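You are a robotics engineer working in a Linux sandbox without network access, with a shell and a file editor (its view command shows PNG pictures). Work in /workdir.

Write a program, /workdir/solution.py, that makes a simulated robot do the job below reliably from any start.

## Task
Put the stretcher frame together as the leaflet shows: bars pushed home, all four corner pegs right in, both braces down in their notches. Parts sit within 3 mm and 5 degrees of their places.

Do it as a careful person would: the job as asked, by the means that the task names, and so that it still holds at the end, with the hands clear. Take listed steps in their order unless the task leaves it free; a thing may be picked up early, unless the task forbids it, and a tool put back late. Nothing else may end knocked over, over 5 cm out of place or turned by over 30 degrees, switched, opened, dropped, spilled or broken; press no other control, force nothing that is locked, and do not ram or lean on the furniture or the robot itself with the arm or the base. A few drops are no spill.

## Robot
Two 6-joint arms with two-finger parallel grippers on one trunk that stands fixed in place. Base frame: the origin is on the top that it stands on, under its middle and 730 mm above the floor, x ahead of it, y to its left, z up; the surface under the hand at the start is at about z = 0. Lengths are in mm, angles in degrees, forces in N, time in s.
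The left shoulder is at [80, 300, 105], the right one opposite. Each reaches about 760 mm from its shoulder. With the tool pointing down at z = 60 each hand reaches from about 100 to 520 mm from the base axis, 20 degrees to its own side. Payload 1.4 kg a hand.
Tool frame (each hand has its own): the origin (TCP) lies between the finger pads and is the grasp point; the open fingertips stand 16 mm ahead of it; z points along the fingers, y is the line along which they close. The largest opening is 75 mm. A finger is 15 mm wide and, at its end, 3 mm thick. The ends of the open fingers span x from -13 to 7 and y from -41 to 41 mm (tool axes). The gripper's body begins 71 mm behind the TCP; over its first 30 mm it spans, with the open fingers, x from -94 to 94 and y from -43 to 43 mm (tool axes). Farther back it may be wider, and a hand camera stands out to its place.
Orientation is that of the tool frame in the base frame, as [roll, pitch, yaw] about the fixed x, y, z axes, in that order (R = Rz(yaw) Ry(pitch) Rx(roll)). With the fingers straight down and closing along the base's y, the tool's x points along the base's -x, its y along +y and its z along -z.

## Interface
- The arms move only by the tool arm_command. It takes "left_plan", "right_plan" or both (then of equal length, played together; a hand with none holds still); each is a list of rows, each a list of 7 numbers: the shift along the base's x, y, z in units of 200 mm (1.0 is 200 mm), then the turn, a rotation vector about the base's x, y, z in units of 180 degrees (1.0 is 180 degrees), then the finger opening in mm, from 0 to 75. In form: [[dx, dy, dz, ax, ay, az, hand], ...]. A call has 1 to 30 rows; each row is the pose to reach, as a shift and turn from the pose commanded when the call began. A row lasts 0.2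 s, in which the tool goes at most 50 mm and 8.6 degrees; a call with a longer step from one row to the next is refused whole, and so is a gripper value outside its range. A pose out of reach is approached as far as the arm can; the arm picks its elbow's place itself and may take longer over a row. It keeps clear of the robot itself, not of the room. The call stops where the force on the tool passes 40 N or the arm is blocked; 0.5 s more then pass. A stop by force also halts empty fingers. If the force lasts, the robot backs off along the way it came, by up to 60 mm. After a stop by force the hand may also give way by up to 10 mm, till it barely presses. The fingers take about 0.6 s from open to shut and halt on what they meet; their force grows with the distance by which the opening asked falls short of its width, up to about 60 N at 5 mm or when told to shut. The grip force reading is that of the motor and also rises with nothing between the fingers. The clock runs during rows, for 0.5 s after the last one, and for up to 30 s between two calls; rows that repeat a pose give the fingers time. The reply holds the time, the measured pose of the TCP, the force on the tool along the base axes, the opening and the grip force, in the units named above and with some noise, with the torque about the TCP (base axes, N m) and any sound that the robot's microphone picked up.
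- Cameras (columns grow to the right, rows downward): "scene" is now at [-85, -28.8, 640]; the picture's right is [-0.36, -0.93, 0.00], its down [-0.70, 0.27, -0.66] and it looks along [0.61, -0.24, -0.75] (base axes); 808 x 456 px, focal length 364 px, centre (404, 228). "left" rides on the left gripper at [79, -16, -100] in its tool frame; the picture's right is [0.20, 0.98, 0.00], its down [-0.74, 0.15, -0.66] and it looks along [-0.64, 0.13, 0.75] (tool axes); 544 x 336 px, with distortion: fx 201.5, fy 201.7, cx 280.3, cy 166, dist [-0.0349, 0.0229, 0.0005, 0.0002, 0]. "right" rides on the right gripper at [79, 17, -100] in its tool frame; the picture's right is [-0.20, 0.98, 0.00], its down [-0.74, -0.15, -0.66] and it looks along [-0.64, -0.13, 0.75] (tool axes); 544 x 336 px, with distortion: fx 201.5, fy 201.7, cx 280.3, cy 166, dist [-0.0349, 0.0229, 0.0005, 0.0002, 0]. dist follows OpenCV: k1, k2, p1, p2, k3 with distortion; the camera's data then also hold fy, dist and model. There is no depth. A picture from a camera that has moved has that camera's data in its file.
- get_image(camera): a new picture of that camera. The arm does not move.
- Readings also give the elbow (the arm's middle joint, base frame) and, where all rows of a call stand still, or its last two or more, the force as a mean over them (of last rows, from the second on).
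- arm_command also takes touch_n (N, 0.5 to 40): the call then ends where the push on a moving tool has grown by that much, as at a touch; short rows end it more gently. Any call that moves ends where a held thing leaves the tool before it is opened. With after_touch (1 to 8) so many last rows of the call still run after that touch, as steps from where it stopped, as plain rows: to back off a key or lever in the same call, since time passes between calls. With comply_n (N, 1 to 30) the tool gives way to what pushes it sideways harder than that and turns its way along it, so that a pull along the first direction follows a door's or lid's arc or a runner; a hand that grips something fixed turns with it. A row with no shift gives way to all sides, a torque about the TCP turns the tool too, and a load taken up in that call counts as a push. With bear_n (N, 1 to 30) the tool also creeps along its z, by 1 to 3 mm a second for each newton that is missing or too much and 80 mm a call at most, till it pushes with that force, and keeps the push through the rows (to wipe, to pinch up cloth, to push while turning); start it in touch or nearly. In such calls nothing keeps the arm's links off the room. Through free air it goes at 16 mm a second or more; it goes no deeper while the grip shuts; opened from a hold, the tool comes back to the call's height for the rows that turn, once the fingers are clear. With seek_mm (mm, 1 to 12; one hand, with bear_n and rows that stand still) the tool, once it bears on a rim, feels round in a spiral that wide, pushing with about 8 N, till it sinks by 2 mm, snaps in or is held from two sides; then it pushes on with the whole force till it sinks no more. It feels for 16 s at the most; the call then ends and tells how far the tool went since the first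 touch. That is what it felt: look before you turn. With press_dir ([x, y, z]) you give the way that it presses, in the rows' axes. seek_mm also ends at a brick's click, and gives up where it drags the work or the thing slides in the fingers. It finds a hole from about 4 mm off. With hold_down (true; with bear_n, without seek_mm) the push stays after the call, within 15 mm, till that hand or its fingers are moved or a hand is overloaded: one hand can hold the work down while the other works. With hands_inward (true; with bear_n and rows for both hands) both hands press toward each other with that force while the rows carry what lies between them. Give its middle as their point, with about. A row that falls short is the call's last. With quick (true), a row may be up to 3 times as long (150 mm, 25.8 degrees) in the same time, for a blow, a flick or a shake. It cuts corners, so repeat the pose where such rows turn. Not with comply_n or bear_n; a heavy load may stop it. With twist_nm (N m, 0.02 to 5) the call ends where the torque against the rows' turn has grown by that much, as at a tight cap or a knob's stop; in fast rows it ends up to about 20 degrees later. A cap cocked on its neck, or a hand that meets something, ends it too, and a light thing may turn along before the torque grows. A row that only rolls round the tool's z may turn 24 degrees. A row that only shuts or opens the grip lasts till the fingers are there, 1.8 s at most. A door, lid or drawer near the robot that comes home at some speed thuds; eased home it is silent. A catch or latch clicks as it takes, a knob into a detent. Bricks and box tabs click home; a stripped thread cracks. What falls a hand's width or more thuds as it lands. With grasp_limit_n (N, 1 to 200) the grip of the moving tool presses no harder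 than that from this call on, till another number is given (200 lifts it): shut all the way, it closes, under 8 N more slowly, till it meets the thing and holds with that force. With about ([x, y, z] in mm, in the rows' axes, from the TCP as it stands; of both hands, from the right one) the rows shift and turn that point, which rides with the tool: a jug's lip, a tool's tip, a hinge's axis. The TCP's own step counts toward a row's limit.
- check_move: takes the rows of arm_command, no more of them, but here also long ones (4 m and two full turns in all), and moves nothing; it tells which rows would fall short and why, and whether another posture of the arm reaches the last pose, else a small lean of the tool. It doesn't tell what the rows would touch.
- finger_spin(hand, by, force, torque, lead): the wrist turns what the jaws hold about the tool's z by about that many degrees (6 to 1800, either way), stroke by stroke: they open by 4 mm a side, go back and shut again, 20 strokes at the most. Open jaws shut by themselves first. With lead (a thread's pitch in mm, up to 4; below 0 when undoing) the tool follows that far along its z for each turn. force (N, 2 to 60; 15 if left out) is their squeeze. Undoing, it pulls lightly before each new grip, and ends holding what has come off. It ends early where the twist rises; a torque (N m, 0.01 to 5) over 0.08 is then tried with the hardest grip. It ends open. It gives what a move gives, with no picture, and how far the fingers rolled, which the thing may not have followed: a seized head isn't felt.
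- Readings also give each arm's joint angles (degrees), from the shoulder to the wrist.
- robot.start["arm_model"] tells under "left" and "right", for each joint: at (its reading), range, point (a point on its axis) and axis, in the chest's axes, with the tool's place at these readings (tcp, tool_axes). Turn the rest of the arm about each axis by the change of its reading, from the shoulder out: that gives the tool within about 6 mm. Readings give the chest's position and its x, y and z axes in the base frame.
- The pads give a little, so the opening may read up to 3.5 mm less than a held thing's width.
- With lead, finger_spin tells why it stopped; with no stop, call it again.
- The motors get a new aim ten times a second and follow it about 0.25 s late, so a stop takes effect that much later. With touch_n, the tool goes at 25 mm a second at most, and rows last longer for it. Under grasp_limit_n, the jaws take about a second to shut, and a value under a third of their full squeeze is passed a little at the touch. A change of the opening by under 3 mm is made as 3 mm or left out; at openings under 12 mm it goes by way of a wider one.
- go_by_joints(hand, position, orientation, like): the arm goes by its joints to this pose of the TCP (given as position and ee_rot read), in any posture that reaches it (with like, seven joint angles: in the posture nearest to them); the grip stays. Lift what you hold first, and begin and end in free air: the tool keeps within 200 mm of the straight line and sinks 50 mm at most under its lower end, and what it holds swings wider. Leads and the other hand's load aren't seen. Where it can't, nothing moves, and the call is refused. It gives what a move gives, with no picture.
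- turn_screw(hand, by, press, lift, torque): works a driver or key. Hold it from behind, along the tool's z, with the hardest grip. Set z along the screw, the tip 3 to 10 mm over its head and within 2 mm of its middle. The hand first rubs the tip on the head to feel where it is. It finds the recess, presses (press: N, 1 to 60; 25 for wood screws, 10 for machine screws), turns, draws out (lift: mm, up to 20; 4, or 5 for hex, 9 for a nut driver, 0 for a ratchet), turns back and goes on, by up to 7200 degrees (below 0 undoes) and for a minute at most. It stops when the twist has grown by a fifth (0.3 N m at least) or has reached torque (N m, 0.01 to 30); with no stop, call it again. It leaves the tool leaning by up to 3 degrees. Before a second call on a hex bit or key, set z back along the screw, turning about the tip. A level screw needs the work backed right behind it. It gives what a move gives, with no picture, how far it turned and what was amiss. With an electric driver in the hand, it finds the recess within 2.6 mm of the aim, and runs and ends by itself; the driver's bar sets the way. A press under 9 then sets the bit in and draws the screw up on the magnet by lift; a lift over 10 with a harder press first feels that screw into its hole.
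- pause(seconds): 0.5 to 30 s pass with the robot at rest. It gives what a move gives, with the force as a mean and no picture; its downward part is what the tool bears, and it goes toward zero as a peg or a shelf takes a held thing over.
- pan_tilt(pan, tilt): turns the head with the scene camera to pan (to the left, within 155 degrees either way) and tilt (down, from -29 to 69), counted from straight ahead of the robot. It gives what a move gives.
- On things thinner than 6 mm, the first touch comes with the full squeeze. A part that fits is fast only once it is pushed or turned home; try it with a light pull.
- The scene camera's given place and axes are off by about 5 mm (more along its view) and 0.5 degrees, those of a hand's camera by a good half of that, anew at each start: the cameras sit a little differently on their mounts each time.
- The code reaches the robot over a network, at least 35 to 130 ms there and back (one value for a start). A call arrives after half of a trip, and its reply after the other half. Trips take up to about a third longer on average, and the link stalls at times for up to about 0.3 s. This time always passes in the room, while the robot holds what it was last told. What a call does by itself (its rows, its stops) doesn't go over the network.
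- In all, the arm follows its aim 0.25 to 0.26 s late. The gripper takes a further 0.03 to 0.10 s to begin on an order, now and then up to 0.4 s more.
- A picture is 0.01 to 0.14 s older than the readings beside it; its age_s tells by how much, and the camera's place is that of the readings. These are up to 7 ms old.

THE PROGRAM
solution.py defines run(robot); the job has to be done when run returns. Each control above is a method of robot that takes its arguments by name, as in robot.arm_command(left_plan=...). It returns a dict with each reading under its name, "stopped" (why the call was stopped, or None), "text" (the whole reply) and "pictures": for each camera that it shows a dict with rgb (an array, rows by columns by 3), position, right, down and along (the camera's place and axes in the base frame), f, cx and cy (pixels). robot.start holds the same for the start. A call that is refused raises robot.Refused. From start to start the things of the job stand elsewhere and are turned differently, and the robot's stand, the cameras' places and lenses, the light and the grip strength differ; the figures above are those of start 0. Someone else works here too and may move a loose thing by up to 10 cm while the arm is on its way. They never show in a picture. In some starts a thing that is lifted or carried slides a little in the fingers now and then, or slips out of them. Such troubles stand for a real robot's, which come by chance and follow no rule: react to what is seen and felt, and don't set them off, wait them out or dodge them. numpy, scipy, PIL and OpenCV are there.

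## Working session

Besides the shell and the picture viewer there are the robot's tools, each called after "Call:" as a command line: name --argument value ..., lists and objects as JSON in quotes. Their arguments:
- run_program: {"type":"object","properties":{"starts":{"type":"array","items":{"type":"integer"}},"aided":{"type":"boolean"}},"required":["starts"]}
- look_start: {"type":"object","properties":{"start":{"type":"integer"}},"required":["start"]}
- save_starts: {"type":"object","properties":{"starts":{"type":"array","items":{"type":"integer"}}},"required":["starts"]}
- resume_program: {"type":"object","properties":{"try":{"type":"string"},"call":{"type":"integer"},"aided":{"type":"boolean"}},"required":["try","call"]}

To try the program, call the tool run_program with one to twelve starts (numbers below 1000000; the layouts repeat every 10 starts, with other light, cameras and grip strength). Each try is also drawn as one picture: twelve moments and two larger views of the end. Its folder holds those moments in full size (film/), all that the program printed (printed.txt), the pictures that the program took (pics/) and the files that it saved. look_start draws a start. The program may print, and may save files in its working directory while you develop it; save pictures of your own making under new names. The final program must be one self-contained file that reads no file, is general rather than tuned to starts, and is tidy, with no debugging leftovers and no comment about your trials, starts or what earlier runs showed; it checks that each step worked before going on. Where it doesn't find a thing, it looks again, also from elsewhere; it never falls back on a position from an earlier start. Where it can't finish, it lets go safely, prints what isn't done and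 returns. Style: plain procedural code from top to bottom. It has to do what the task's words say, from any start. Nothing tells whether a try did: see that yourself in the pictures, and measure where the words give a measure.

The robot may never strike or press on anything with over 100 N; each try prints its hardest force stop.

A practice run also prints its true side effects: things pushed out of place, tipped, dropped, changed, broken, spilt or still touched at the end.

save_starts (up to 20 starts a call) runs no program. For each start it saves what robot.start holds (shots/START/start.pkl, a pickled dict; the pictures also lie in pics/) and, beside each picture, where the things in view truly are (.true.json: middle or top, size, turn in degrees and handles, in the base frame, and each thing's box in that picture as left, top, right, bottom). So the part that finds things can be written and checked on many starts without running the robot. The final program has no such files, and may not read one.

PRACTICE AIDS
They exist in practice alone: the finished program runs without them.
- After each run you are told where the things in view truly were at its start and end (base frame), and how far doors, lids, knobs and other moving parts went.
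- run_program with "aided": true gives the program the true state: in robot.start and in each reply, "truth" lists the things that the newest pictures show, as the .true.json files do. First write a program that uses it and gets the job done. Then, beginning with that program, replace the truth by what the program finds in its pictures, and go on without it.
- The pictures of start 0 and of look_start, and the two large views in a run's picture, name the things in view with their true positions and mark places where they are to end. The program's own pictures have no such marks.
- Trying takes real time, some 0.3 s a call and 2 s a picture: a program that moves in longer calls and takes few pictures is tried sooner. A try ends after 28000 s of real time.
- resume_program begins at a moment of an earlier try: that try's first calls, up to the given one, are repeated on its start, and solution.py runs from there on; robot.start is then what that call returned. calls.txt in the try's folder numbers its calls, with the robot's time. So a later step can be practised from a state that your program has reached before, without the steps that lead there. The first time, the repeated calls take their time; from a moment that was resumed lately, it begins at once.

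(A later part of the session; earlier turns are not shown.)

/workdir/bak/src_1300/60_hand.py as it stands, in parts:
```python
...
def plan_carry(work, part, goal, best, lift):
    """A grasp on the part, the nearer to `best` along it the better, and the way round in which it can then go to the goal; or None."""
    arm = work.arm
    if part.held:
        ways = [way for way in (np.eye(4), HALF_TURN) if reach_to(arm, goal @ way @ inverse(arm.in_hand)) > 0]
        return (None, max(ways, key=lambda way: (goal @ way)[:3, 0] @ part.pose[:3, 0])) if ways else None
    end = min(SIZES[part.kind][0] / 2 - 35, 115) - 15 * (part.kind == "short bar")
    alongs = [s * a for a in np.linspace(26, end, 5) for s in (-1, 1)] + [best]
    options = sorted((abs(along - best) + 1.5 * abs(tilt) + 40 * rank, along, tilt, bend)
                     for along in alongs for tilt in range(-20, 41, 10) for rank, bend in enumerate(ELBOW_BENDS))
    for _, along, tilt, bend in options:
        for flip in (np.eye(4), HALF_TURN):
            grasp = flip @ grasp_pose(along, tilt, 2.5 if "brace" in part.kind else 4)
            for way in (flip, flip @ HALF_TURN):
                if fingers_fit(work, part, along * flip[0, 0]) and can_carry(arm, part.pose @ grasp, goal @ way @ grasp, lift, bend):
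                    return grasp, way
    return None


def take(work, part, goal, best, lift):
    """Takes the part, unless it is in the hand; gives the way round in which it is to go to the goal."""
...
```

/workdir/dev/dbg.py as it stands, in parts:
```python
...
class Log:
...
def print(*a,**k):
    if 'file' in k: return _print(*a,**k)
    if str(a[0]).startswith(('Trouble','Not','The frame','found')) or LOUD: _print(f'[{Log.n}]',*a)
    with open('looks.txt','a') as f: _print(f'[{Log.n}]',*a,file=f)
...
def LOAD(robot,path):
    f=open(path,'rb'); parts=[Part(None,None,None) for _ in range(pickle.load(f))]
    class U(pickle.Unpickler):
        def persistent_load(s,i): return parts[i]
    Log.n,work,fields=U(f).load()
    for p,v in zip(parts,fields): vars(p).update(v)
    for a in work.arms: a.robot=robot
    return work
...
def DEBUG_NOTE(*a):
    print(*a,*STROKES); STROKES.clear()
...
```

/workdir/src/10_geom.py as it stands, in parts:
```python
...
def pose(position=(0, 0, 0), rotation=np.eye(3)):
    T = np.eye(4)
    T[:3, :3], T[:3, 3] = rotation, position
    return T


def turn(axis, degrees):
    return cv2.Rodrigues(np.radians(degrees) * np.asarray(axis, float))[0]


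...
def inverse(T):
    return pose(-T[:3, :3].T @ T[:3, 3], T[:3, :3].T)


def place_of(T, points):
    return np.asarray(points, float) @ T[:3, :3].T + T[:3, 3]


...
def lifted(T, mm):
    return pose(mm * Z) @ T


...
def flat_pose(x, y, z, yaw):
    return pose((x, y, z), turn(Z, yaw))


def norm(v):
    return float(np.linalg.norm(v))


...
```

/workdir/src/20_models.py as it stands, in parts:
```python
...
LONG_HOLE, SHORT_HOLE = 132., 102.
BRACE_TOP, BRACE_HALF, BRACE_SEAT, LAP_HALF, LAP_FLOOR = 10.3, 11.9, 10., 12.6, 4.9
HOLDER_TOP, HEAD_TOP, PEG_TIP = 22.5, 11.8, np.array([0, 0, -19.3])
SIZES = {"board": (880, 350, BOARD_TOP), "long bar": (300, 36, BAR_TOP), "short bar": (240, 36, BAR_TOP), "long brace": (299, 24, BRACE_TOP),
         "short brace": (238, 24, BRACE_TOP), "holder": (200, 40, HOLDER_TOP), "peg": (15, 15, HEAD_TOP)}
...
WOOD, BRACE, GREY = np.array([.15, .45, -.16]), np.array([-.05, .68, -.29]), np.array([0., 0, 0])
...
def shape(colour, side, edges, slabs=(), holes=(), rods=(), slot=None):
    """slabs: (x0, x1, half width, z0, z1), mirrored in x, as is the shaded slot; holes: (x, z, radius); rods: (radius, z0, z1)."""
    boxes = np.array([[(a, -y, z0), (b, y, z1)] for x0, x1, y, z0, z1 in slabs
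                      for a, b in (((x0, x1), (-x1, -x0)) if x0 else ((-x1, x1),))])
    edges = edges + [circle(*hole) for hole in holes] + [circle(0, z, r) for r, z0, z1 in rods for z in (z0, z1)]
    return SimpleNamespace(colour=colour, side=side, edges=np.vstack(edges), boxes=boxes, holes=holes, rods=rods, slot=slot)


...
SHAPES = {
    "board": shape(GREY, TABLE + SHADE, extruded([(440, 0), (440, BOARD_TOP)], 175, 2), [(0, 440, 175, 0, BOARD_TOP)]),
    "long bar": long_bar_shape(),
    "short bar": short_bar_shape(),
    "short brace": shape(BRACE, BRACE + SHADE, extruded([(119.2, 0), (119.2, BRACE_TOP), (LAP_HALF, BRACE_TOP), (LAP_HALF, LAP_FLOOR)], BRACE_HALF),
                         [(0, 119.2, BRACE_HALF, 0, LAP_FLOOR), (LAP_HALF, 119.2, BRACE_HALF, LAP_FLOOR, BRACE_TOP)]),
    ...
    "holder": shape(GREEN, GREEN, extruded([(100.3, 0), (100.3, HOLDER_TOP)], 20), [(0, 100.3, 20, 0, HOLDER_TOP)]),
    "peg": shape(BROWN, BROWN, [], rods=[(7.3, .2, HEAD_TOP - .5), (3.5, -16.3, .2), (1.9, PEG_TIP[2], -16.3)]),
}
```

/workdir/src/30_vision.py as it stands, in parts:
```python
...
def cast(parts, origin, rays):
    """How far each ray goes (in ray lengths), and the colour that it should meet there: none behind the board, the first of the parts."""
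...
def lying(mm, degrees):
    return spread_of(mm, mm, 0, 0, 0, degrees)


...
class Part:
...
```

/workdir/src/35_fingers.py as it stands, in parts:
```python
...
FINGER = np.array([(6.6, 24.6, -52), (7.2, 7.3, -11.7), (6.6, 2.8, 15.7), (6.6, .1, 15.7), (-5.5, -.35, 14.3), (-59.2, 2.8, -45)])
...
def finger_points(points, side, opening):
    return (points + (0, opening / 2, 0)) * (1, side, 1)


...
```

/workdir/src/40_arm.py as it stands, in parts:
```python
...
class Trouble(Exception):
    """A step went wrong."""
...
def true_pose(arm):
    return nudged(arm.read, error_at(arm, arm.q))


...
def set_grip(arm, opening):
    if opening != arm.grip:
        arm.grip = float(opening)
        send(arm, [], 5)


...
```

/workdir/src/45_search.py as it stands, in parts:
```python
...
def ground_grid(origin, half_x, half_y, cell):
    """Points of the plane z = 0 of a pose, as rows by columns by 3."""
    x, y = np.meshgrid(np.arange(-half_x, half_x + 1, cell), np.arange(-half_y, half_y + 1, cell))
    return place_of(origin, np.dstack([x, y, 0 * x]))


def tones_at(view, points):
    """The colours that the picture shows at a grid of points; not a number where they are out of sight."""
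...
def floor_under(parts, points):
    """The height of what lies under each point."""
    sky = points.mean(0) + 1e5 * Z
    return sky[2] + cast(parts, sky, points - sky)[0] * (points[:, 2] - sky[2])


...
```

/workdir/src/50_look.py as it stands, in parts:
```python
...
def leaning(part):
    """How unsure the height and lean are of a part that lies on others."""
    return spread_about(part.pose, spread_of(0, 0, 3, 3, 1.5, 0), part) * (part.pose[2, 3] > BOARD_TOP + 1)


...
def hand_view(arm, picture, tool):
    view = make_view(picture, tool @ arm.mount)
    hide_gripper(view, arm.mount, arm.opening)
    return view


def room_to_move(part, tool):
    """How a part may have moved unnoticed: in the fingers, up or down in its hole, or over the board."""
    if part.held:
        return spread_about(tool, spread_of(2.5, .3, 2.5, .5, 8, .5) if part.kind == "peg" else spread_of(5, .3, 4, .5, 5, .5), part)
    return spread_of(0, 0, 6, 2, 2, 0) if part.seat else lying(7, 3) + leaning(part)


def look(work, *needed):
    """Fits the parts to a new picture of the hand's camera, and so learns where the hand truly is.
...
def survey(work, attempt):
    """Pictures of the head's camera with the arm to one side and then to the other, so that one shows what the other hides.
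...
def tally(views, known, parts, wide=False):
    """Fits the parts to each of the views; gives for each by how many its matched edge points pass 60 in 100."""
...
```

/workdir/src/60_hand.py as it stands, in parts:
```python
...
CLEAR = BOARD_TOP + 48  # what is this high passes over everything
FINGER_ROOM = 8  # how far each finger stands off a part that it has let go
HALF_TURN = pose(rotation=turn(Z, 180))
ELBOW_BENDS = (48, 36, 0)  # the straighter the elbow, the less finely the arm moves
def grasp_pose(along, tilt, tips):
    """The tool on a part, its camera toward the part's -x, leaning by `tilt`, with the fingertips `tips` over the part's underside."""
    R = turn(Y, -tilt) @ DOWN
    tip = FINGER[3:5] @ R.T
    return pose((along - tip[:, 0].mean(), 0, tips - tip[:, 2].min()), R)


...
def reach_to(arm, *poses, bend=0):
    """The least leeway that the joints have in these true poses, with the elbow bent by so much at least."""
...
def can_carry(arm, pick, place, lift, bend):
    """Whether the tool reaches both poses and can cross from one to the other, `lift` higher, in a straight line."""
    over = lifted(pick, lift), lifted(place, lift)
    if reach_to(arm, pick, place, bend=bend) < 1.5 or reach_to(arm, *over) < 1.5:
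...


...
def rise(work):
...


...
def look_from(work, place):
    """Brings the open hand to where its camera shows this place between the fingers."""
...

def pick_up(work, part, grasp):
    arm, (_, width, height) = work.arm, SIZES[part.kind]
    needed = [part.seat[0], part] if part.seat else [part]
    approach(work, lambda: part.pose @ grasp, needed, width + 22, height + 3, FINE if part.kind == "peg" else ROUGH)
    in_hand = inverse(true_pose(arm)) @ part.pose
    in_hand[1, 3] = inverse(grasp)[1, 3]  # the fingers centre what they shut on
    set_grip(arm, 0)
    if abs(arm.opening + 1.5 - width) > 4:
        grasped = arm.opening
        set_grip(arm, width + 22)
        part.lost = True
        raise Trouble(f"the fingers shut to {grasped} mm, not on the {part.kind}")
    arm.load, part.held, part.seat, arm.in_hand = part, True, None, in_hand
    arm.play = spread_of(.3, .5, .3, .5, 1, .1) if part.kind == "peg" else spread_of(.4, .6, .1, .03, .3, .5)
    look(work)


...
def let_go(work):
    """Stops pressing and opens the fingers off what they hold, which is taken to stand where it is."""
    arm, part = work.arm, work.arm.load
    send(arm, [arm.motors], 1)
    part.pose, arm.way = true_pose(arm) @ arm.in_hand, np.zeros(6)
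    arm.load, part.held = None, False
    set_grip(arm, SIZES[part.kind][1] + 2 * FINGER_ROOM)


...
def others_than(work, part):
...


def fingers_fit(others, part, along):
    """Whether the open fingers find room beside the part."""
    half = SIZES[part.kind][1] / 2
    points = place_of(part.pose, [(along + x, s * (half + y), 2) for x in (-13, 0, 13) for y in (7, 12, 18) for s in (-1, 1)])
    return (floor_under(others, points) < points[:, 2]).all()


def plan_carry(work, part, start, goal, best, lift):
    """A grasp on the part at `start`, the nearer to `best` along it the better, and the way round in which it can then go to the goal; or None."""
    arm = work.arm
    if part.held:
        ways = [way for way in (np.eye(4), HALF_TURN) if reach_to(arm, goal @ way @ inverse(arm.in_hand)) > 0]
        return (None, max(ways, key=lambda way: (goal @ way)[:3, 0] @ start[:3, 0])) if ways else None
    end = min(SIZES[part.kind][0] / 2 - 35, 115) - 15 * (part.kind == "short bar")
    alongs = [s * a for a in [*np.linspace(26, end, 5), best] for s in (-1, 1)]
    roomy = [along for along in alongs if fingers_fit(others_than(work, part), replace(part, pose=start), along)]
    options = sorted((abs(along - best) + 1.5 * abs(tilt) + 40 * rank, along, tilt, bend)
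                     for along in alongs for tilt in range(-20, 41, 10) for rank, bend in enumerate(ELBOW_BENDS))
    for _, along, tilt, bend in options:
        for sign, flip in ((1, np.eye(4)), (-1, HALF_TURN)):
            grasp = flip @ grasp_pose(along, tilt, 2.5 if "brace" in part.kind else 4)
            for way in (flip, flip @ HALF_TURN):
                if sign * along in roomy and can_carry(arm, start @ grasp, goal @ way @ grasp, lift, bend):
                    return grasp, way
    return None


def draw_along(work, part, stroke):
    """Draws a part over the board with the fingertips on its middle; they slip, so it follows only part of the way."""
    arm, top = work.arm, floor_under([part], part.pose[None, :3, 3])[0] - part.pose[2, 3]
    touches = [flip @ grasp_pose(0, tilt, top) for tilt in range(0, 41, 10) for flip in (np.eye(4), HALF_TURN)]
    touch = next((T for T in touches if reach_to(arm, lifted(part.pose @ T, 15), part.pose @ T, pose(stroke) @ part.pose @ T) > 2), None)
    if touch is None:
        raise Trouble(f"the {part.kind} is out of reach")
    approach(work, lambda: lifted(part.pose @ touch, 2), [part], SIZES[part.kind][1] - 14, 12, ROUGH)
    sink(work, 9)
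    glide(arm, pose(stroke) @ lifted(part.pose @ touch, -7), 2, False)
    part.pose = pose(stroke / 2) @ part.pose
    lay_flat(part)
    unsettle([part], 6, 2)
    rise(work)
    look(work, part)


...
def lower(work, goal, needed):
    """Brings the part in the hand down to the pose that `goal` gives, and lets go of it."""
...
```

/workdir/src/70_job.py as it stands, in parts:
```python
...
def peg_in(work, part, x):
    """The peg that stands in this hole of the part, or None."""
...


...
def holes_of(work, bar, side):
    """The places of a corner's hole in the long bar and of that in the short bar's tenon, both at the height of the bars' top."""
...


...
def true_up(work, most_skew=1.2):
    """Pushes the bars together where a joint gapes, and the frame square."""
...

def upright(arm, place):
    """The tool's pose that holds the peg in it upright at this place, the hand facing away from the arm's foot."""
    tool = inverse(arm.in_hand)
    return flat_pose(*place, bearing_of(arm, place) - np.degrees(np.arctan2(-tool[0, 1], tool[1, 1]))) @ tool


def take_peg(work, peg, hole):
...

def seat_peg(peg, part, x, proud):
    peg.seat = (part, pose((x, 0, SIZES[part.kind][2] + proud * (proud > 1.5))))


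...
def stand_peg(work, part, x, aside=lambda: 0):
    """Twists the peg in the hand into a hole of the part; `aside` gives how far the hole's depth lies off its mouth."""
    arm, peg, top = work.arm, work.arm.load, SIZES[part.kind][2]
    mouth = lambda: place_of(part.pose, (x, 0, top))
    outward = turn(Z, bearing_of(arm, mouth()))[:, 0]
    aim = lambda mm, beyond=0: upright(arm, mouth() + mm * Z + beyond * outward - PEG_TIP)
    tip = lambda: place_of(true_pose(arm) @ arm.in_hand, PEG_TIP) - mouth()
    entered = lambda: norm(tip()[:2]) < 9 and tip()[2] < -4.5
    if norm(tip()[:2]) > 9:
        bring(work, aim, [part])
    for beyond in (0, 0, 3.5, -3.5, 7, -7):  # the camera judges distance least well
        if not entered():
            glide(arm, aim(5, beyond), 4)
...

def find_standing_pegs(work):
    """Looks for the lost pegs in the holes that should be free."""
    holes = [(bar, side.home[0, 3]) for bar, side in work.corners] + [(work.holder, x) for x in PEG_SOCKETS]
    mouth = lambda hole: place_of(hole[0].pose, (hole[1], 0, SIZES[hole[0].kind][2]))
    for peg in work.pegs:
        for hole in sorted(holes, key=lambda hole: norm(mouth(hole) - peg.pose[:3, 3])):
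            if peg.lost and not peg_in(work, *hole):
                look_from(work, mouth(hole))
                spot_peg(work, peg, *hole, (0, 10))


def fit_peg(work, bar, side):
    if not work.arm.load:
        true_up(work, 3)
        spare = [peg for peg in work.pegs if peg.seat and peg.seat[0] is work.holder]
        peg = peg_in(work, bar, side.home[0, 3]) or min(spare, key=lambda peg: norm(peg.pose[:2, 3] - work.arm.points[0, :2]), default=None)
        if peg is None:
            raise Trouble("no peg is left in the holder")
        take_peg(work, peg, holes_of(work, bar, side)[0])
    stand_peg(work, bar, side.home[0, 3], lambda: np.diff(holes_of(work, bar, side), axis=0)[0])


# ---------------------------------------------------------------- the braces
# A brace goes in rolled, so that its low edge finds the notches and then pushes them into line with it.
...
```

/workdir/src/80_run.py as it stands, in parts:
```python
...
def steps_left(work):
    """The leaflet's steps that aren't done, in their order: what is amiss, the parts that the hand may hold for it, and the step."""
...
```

```bash
cd /workdir && python3 - <<'E'
p='src/20_models.py'; s=open(p).read()
s=s.replace("HOLDER_TOP, HEAD_TOP, PEG_TIP = 22.5, 11.8, np.array([0, 0, -19.3])","HOLDER_TOP, HEAD_TOP, HEAD_RADIUS, PEG_TIP = 22.5, 11.8, 7.3, np.array([0, 0, -19.3])")
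s=s.replace("rods=[(7.3, .2,","rods=[(HEAD_RADIUS, .2,")
open(p,'w').write(s)

p='src/45_search.py'; s=open(p).read()
s+='''

def dark_spots(views, known):
    """The likeliest places for the head of a loose peg: one for a peg that lies, and one for a peg that stands on its tip."""
    grid = ground_grid(known[0].pose, 480, 220, 3)
    grid[..., 2] = floor_under(known, grid.reshape(-1, 3)).reshape(grid.shape[:2])
    for height in (HEAD_RADIUS, HEAD_TOP / 2 - PEG_TIP[2]):
        heads, votes = grid + height * Z, np.zeros(grid.shape[:2])
        for view in views:
            tone, eye = tones_at(view, heads), view.camera[:3, 3]
            depth, behind = (a.reshape(*grid.shape[:2], -1) for a in cast(known, eye, heads.reshape(-1, 3) - eye))
            bare = np.isfinite(tone[..., 0]) & (behind == GREY).all(2)
            if bare.sum() > 500:
                tone = tone - np.median(tone[bare], axis=0)
                plain = np.isfinite(tone[..., 0]) & (depth[..., 0] > 1) & (behind[..., 0] > -.3)
                votes += plain * np.where((tone[..., 0] < -.45) & (tone[..., 2] < -.1), 1, -.5)
        _, score, _, (column, row) = cv2.minMaxLoc(cv2.blur(votes, (3, 3)))
        if score > .5:
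            yield score, heads[row, column]
'''
open(p,'w').write(s)

p='src/50_look.py'; s=open(p).read()
s=s.replace("else lying(7, 3) + leaning(part)",'else lying(7, 15 if part.kind == "peg" else 3) + leaning(part)')
open(p,'w').write(s)

p='src/60_hand.py'; s=open(p).read()
s=s.replace('''def pick_up(work, part, grasp):
    arm, (_, width, height) = work.arm, SIZES[part.kind]
''','''def width_of(part, grasp):
    return np.ptp(place_of(inverse(grasp), SHAPES[part.kind].edges[:, :3])[:, 1])


def pick_up(work, part, grasp):
    arm, width, height = work.arm, width_of(part, grasp), SIZES[part.kind][2]
''')
s=s.replace("width + 22","width + 2 * GRASP_ROOM")
s=s.replace("FINGER_ROOM = 8  # how far each finger stands off a part that it has let go","GRASP_ROOM, FINGER_ROOM = 11, 8  # how far each finger stands off a part that it is to take, and off one that it has let go")
s=s.replace("set_grip(arm, SIZES[part.kind][1] + 2 * FINGER_ROOM)","set_grip(arm, round(arm.opening + 1.5) + 2 * FINGER_ROOM)")
old=s[s.index("def fingers_fit("):s.index("def plan_carry(")]
new='''def fingers_fit(work, part, start, grasp):
    """Whether the open fingers find room for this grasp on the part at `start`."""
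    outline = np.linspace(FINGER[1:-1], FINGER[2:], 9).reshape(-1, 3)
    points = place_of(start @ grasp, np.vstack([finger_points(outline, side, width_of(part, grasp) + 2 * GRASP_ROOM + 4) for side in (-1, 1)]))
    return (floor_under(others_than(work, part), points) < points[:, 2]).all()


'''
s=s.replace(old,new)
old=s[s.index("    alongs = [s * a for a in [*np.linspace"):s.index("def draw_along(")]
new='''    alongs = [s * a for a in np.linspace(26, end, 5) for s in (-1, 1)] + [best]
    options = sorted((abs(along - best) + 1.5 * abs(tilt) + 40 * rank, along, tilt, bend)
                     for along in alongs for tilt in range(-20, 41, 10) for rank, bend in enumerate(ELBOW_BENDS))
    for _, along, tilt, bend in options:
        for flip in (np.eye(4), HALF_TURN):
            grasp = flip @ grasp_pose(along, tilt, 2.5 if "brace" in part.kind else 4)
            for way in (flip, flip @ HALF_TURN) if fingers_fit(work, part, start, grasp) else ():
                if can_carry(arm, start @ grasp, goal @ way @ grasp, lift, bend):
                    return grasp, way
    return None


'''
s=s.replace(old,new)
open(p,'w').write(s)

p='src/70_job.py'; s=open(p).read()
s=s.replace('''def upright(arm, place):''','''ON_ITS_SIDE = pose((-HEAD_TOP / 2, 0, HEAD_RADIUS), turn(Y, 90))  # a peg that lies with its head on the origin and its tip toward -x
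SLANT = inverse(ON_ITS_SIDE) @ grasp_pose(.5, -42, 1.5)  # the grasp on a lying peg from which the hand can stand it up


def upright(arm, place):''')
s=s.replace('''def seat_peg(''','''def peg_beds(work):
    """Two poses for a lying peg inside the frame, in which the hand has room to take it at a slant."""
    return [work.first.pose @ flat_pose(0, SHORT_HOLE, 0, yaw) @ pose((-40, 0, 0)) @ ON_ITS_SIDE for yaw in (0, 180)]


def take_lying_peg(work, peg):
    """Takes it from above, across its head or end to end."""
    for tilt in range(0, 41, 10):
        for middle, yaw in ((0, 0), (0, 180), (PEG_TIP[2] / 2, 90), (PEG_TIP[2] / 2, -90)):
            grasp = inverse(ON_ITS_SIDE) @ flat_pose(middle, 0, 0, yaw) @ grasp_pose(0, tilt, 1.5)
            reached = reach_to(work.arm, peg.pose @ grasp, lifted(peg.pose @ grasp, 25)) > 3
            if reached and fingers_fit(work, peg, peg.pose, grasp) and max(reach_to(work.arm, bed @ grasp) for bed in peg_beds(work)) > 3:
                return pick_up(work, peg, grasp)
    raise Trouble("the hand can't get at a peg that has fallen")


def regrasp_peg(work, peg):
    """Lays down the peg that lies across the fingers, and takes it again at a slant."""
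    bed = max(peg_beds(work), key=lambda bed: reach_to(work.arm, bed @ inverse(work.arm.in_hand), bed @ SLANT))
    lower(work, lambda: bed, [])
    peg.spread = lying(3, 8)
    rise(work)
    look(work, peg)
    pick_up(work, peg, SLANT)


def seat_peg(''')
s=s.replace('''    mouth = lambda: place_of(part.pose, (x, 0, top))
''','''    if arm.in_hand[:3, 2] @ inverse(SLANT)[:3, 2] < .7:
        regrasp_peg(work, peg)
    mouth = lambda: place_of(part.pose, (x, 0, top))
''')
old=s[s.index("def fit_peg("):s.index("# ---------------------------------------------------------------- the braces")]
new='''def find_loose_peg(work, peg):
    """Searches the board for a peg that has fallen, and looks closely how it lies or stands."""
    arm = work.arm
    for attempt in range(1, 4):
        views, known = survey(work, attempt)
        for _, head in sorted(dark_spots(views, known), key=lambda spot: -spot[0]):
            floor = floor_under(known, head[None])[0]
            look_from(work, head)
            look(work)
            view = hand_view(arm, arm.robot.get_image(camera=arm.hand)["pictures"][arm.hand], true_pose(arm))
            poses = [flat_pose(*head[:2], floor, yaw) @ ON_ITS_SIDE for yaw in range(0, 360, 20)] if head[2] < floor + 15 else [pose(head - HEAD_TOP / 2 * Z)]
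            guesses = [Part("peg", T, lying(4, 12)) for T in poses]
            scores = [tally([view], known, [guess], True)[0] for guess in guesses]
            DEBUG_NOTE("found spot", head, np.array(scores))
            if max(scores) > 5:
                peg.pose, peg.spread, peg.lost = guesses[np.argmax(scores)].pose, lying(2, 5), False
                return


def fit_peg(work, bar, side):
    loose = [peg for peg in work.pegs if not peg.seat and not peg.lost]
    if not loose:
        true_up(work, 3)
    spare = sorted((peg for peg in work.pegs if peg.seat and peg.seat[0] is work.holder), key=lambda peg: norm(peg.pose[:2, 3] - work.arm.points[0, :2]))
    peg = next(filter(None, [work.arm.load, peg_in(work, bar, side.home[0, 3]), *loose, *spare]), None)
    if peg is None:
        raise Trouble("a peg is nowhere to be seen")
    if not peg.held and peg.pose[2, 2] < .8:
        take_lying_peg(work, peg)
    elif not peg.held:
        take_peg(work, peg, holes_of(work, bar, side)[0])
    stand_peg(work, bar, side.home[0, 3], lambda: np.diff(holes_of(work, bar, side), axis=0)[0])


'''
s=s.replace(old,new)
open(p,'w').write(s)

p='src/80_run.py'; s=open(p).read()
s=s.replace('''        find_standing_pegs(work)
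''','''        find_standing_pegs(work)
        for peg in work.pegs:
            if peg.lost:
                find_loose_peg(work, peg)
''')
open(p,'w').write(s)
E
cat > dev/e15.py <<'E'

CK='__CK__'
LOUD=True
def run(robot):
    robot=Log(robot); work=LOAD(robot,CK)
    for peg in work.pegs:
        if peg.lost: find_loose_peg(work,peg)
    steps=steps_left(work); steps[0][2](work,*steps[0][3:])
    print('left',[s[0] for s in steps_left(work)]); robot.get_image(camera='scene')
E
./mkr e15 033_start78 612
```

```text
(no output)
```

Call:
resume_program --try "033_start78" --call 612

```text
start 78: the program crashed; ended at 1160 s after 114 calls; force stops 0; side effects: stretcher board is still touched; picture: runs/041_start78/film.png
truly, at the start (base frame, mm): long stretcher bar middle [296.0, -297.0, 23.0], turned 90.0 degrees; long stretcher bar middle [424.0, -671.0, 23.0], turned -179.0 degrees; short stretcher bar middle [433.0, -521.0, 23.0], turned 88.0 degrees; short stretcher bar middle [410.0, -71.0, 23.0], turned 92.0 degrees; short cross brace middle [424.0, -596.0, 18.0], turned -180.0 degrees; long cross brace middle [419.0, 4.0, 18.0], turned -180.0 degrees; corner peg middle [503.0, 89.0, 32.0], turned 90.0 degrees; corner peg middle [453.0, 89.0, 32.0], turned 90.0 degrees; corner peg middle [403.0, 89.0, 32.0], turned 90.0 degrees; corner peg middle [353.0, 88.0, 32.0], turned 90.0 degrees; leaflet middle [65.0, -634.0, 133.0], turned 94.0 degrees; peg holder middle [428.0, 89.0, 24.0], turned 90.0 degrees; work board middle [421.0, -296.0, 6.0], turned 90.0 degrees
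truly, at the end (base frame, mm): long stretcher bar middle [275.0, -296.0, 23.0], turned 90.0 degrees; long stretcher bar middle [478.0, -296.0, 23.0], turned 90.0 degrees; short stretcher bar middle [377.0, -428.0, 23.0], turned 90.0 degrees; short stretcher bar middle [376.0, -164.0, 23.0], turned 90.0 degrees; long cross brace middle [419.0, 4.0, 18.0], turned -180.0 degrees; corner peg middle [377.0, -246.0, 20.0], turned -178.0 degrees; corner peg middle [477.0, -163.0, 30.0], turned 64.0 degrees; corner peg middle [276.0, -427.0, 30.0], turned 14.0 degrees; corner peg middle [274.0, -164.0, 30.0], turned 74.0 degrees; work board middle [421.0, -296.0, 6.0], turned 90.0 degrees; peg holder middle [428.0, 90.0, 24.0], turned 92.0 degrees
[625] found spot [237.2 -44.7   7.3] [-10.7 -12.1 -14.2 -11.7  -5.3  -7.6  -8.8  -9.5  -8.4  -6.3  -8.9  -8.3  -9.2  -6.3  -5.9 -12.5 -16.9 -14.6]
[629] found spot [227.9 -14.8  25.2] [-8.8]
[642] found spot [ 543.3 -432.3   19.3] [ -1.6  -9.1 -11.4  -6.6  -3.6  -2.6  -6.4  13.2  13.2  13.2 -10.2  -9.   -7.8  -7.6  -5.7  -5.2  -3.   -2. ]
Traceback (most recent call last):
  File "solution.py", line 2020, in run
    steps=steps_left(work); steps[0][2](work,*steps[0][3:])
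                            ~~~~~~~~~~~^^^^^^^^^^^^^^^^^^^^
  File "solution.py", line 1672, in fit_peg
    stand_peg(work, bar, side.home[0, 3], lambda: np.diff(holes_of(work, bar, side), axis=0)[0])
    ~~~~~~~~~^^^^^^^^^^^^^^^^^^^^^^^^^^^^^^^^^^^^^^^^^^^^^^^^^^^^^^^^^^^^^^^^^^^^^^^^^^^^^^^^^^^
  File "solution.py", line 1598, in stand_peg
    regrasp_peg(work, peg)
    ~~~~~~~~~~~^^^^^^^^^^^
  File "solution.py", line 1567, in regrasp_peg
    pick_up(work, peg, SLANT)
    ~~~~~~~^^^^^^^^^^^^^^^^^^
  File "solution.py", line 1127, in pick_up
    approach(work, lambda: part.pose @ grasp, needed, width + 2 * GRASP_ROOM, height + 3, FINE if part.kind == "peg" else ROUGH)
    ~~~~~~~~^^^^^^^^^^^^^^^^^^^^^^^^^^^^^^^^^^^^^^^^^^^^^^^^^^^^^^^^^^^^^^^^^^^^^^^^^^^^^^^^^^^^^^^^^^^^^^^^^^^^^^^^^^^^^^^^^^^^
  File "solution.py", line 1117, in approach
    servo(work, aim, needed, slack)
    ~~~~~^^^^^^^^^^^^^^^^^^^^^^^^^^
  File "solution.py", line 1107, in servo
    raise Trouble("the hand doesn't get to where it should")
<run_path>.Trouble: the hand doesn't get to where it should
```

```bash
cd /workdir && ls && wc -l src/*.py && cat mk mkr mkfinal && ls runs | tail -5
```

```text
bak
dev
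mk
mkfinal
mkr
pics
runs
shots
solution.py
src
start0
tmp
   71 src/10_geom.py
   81 src/20_models.py
  238 src/30_vision.py
   52 src/35_fingers.py
  262 src/40_arm.py
  145 src/45_search.py
  166 src/50_look.py
  285 src/60_hand.py
  503 src/70_job.py
  141 src/80_run.py
 1944 total
#!/bin/bash
cd /workdir; cat src/[0-9]*.py dev/dbg.py dev/$1.py > solution.py; python3 -m py_compile solution.py; rm -rf __pycache__
#!/bin/bash
# mkr driver run call
cd /workdir; cat src/[0-9]*.py dev/dbg.py dev/$1.py | sed "s#__CK__#/workdir/runs/$2/ck_$3.pkl#" > solution.py; python3 -m py_compile solution.py; rm -rf __pycache__
#!/bin/bash
cd /workdir; cat src/[0-9]*.py | grep -v -E '^\s*(DEBUG|view\.debug)' > solution.py; python3 -m py_compile solution.py; rm -rf __pycache__; grep -n -i debug solution.py; wc -l solution.py
037_start64
038_start64
039_start64
040_start64
041_start78
```

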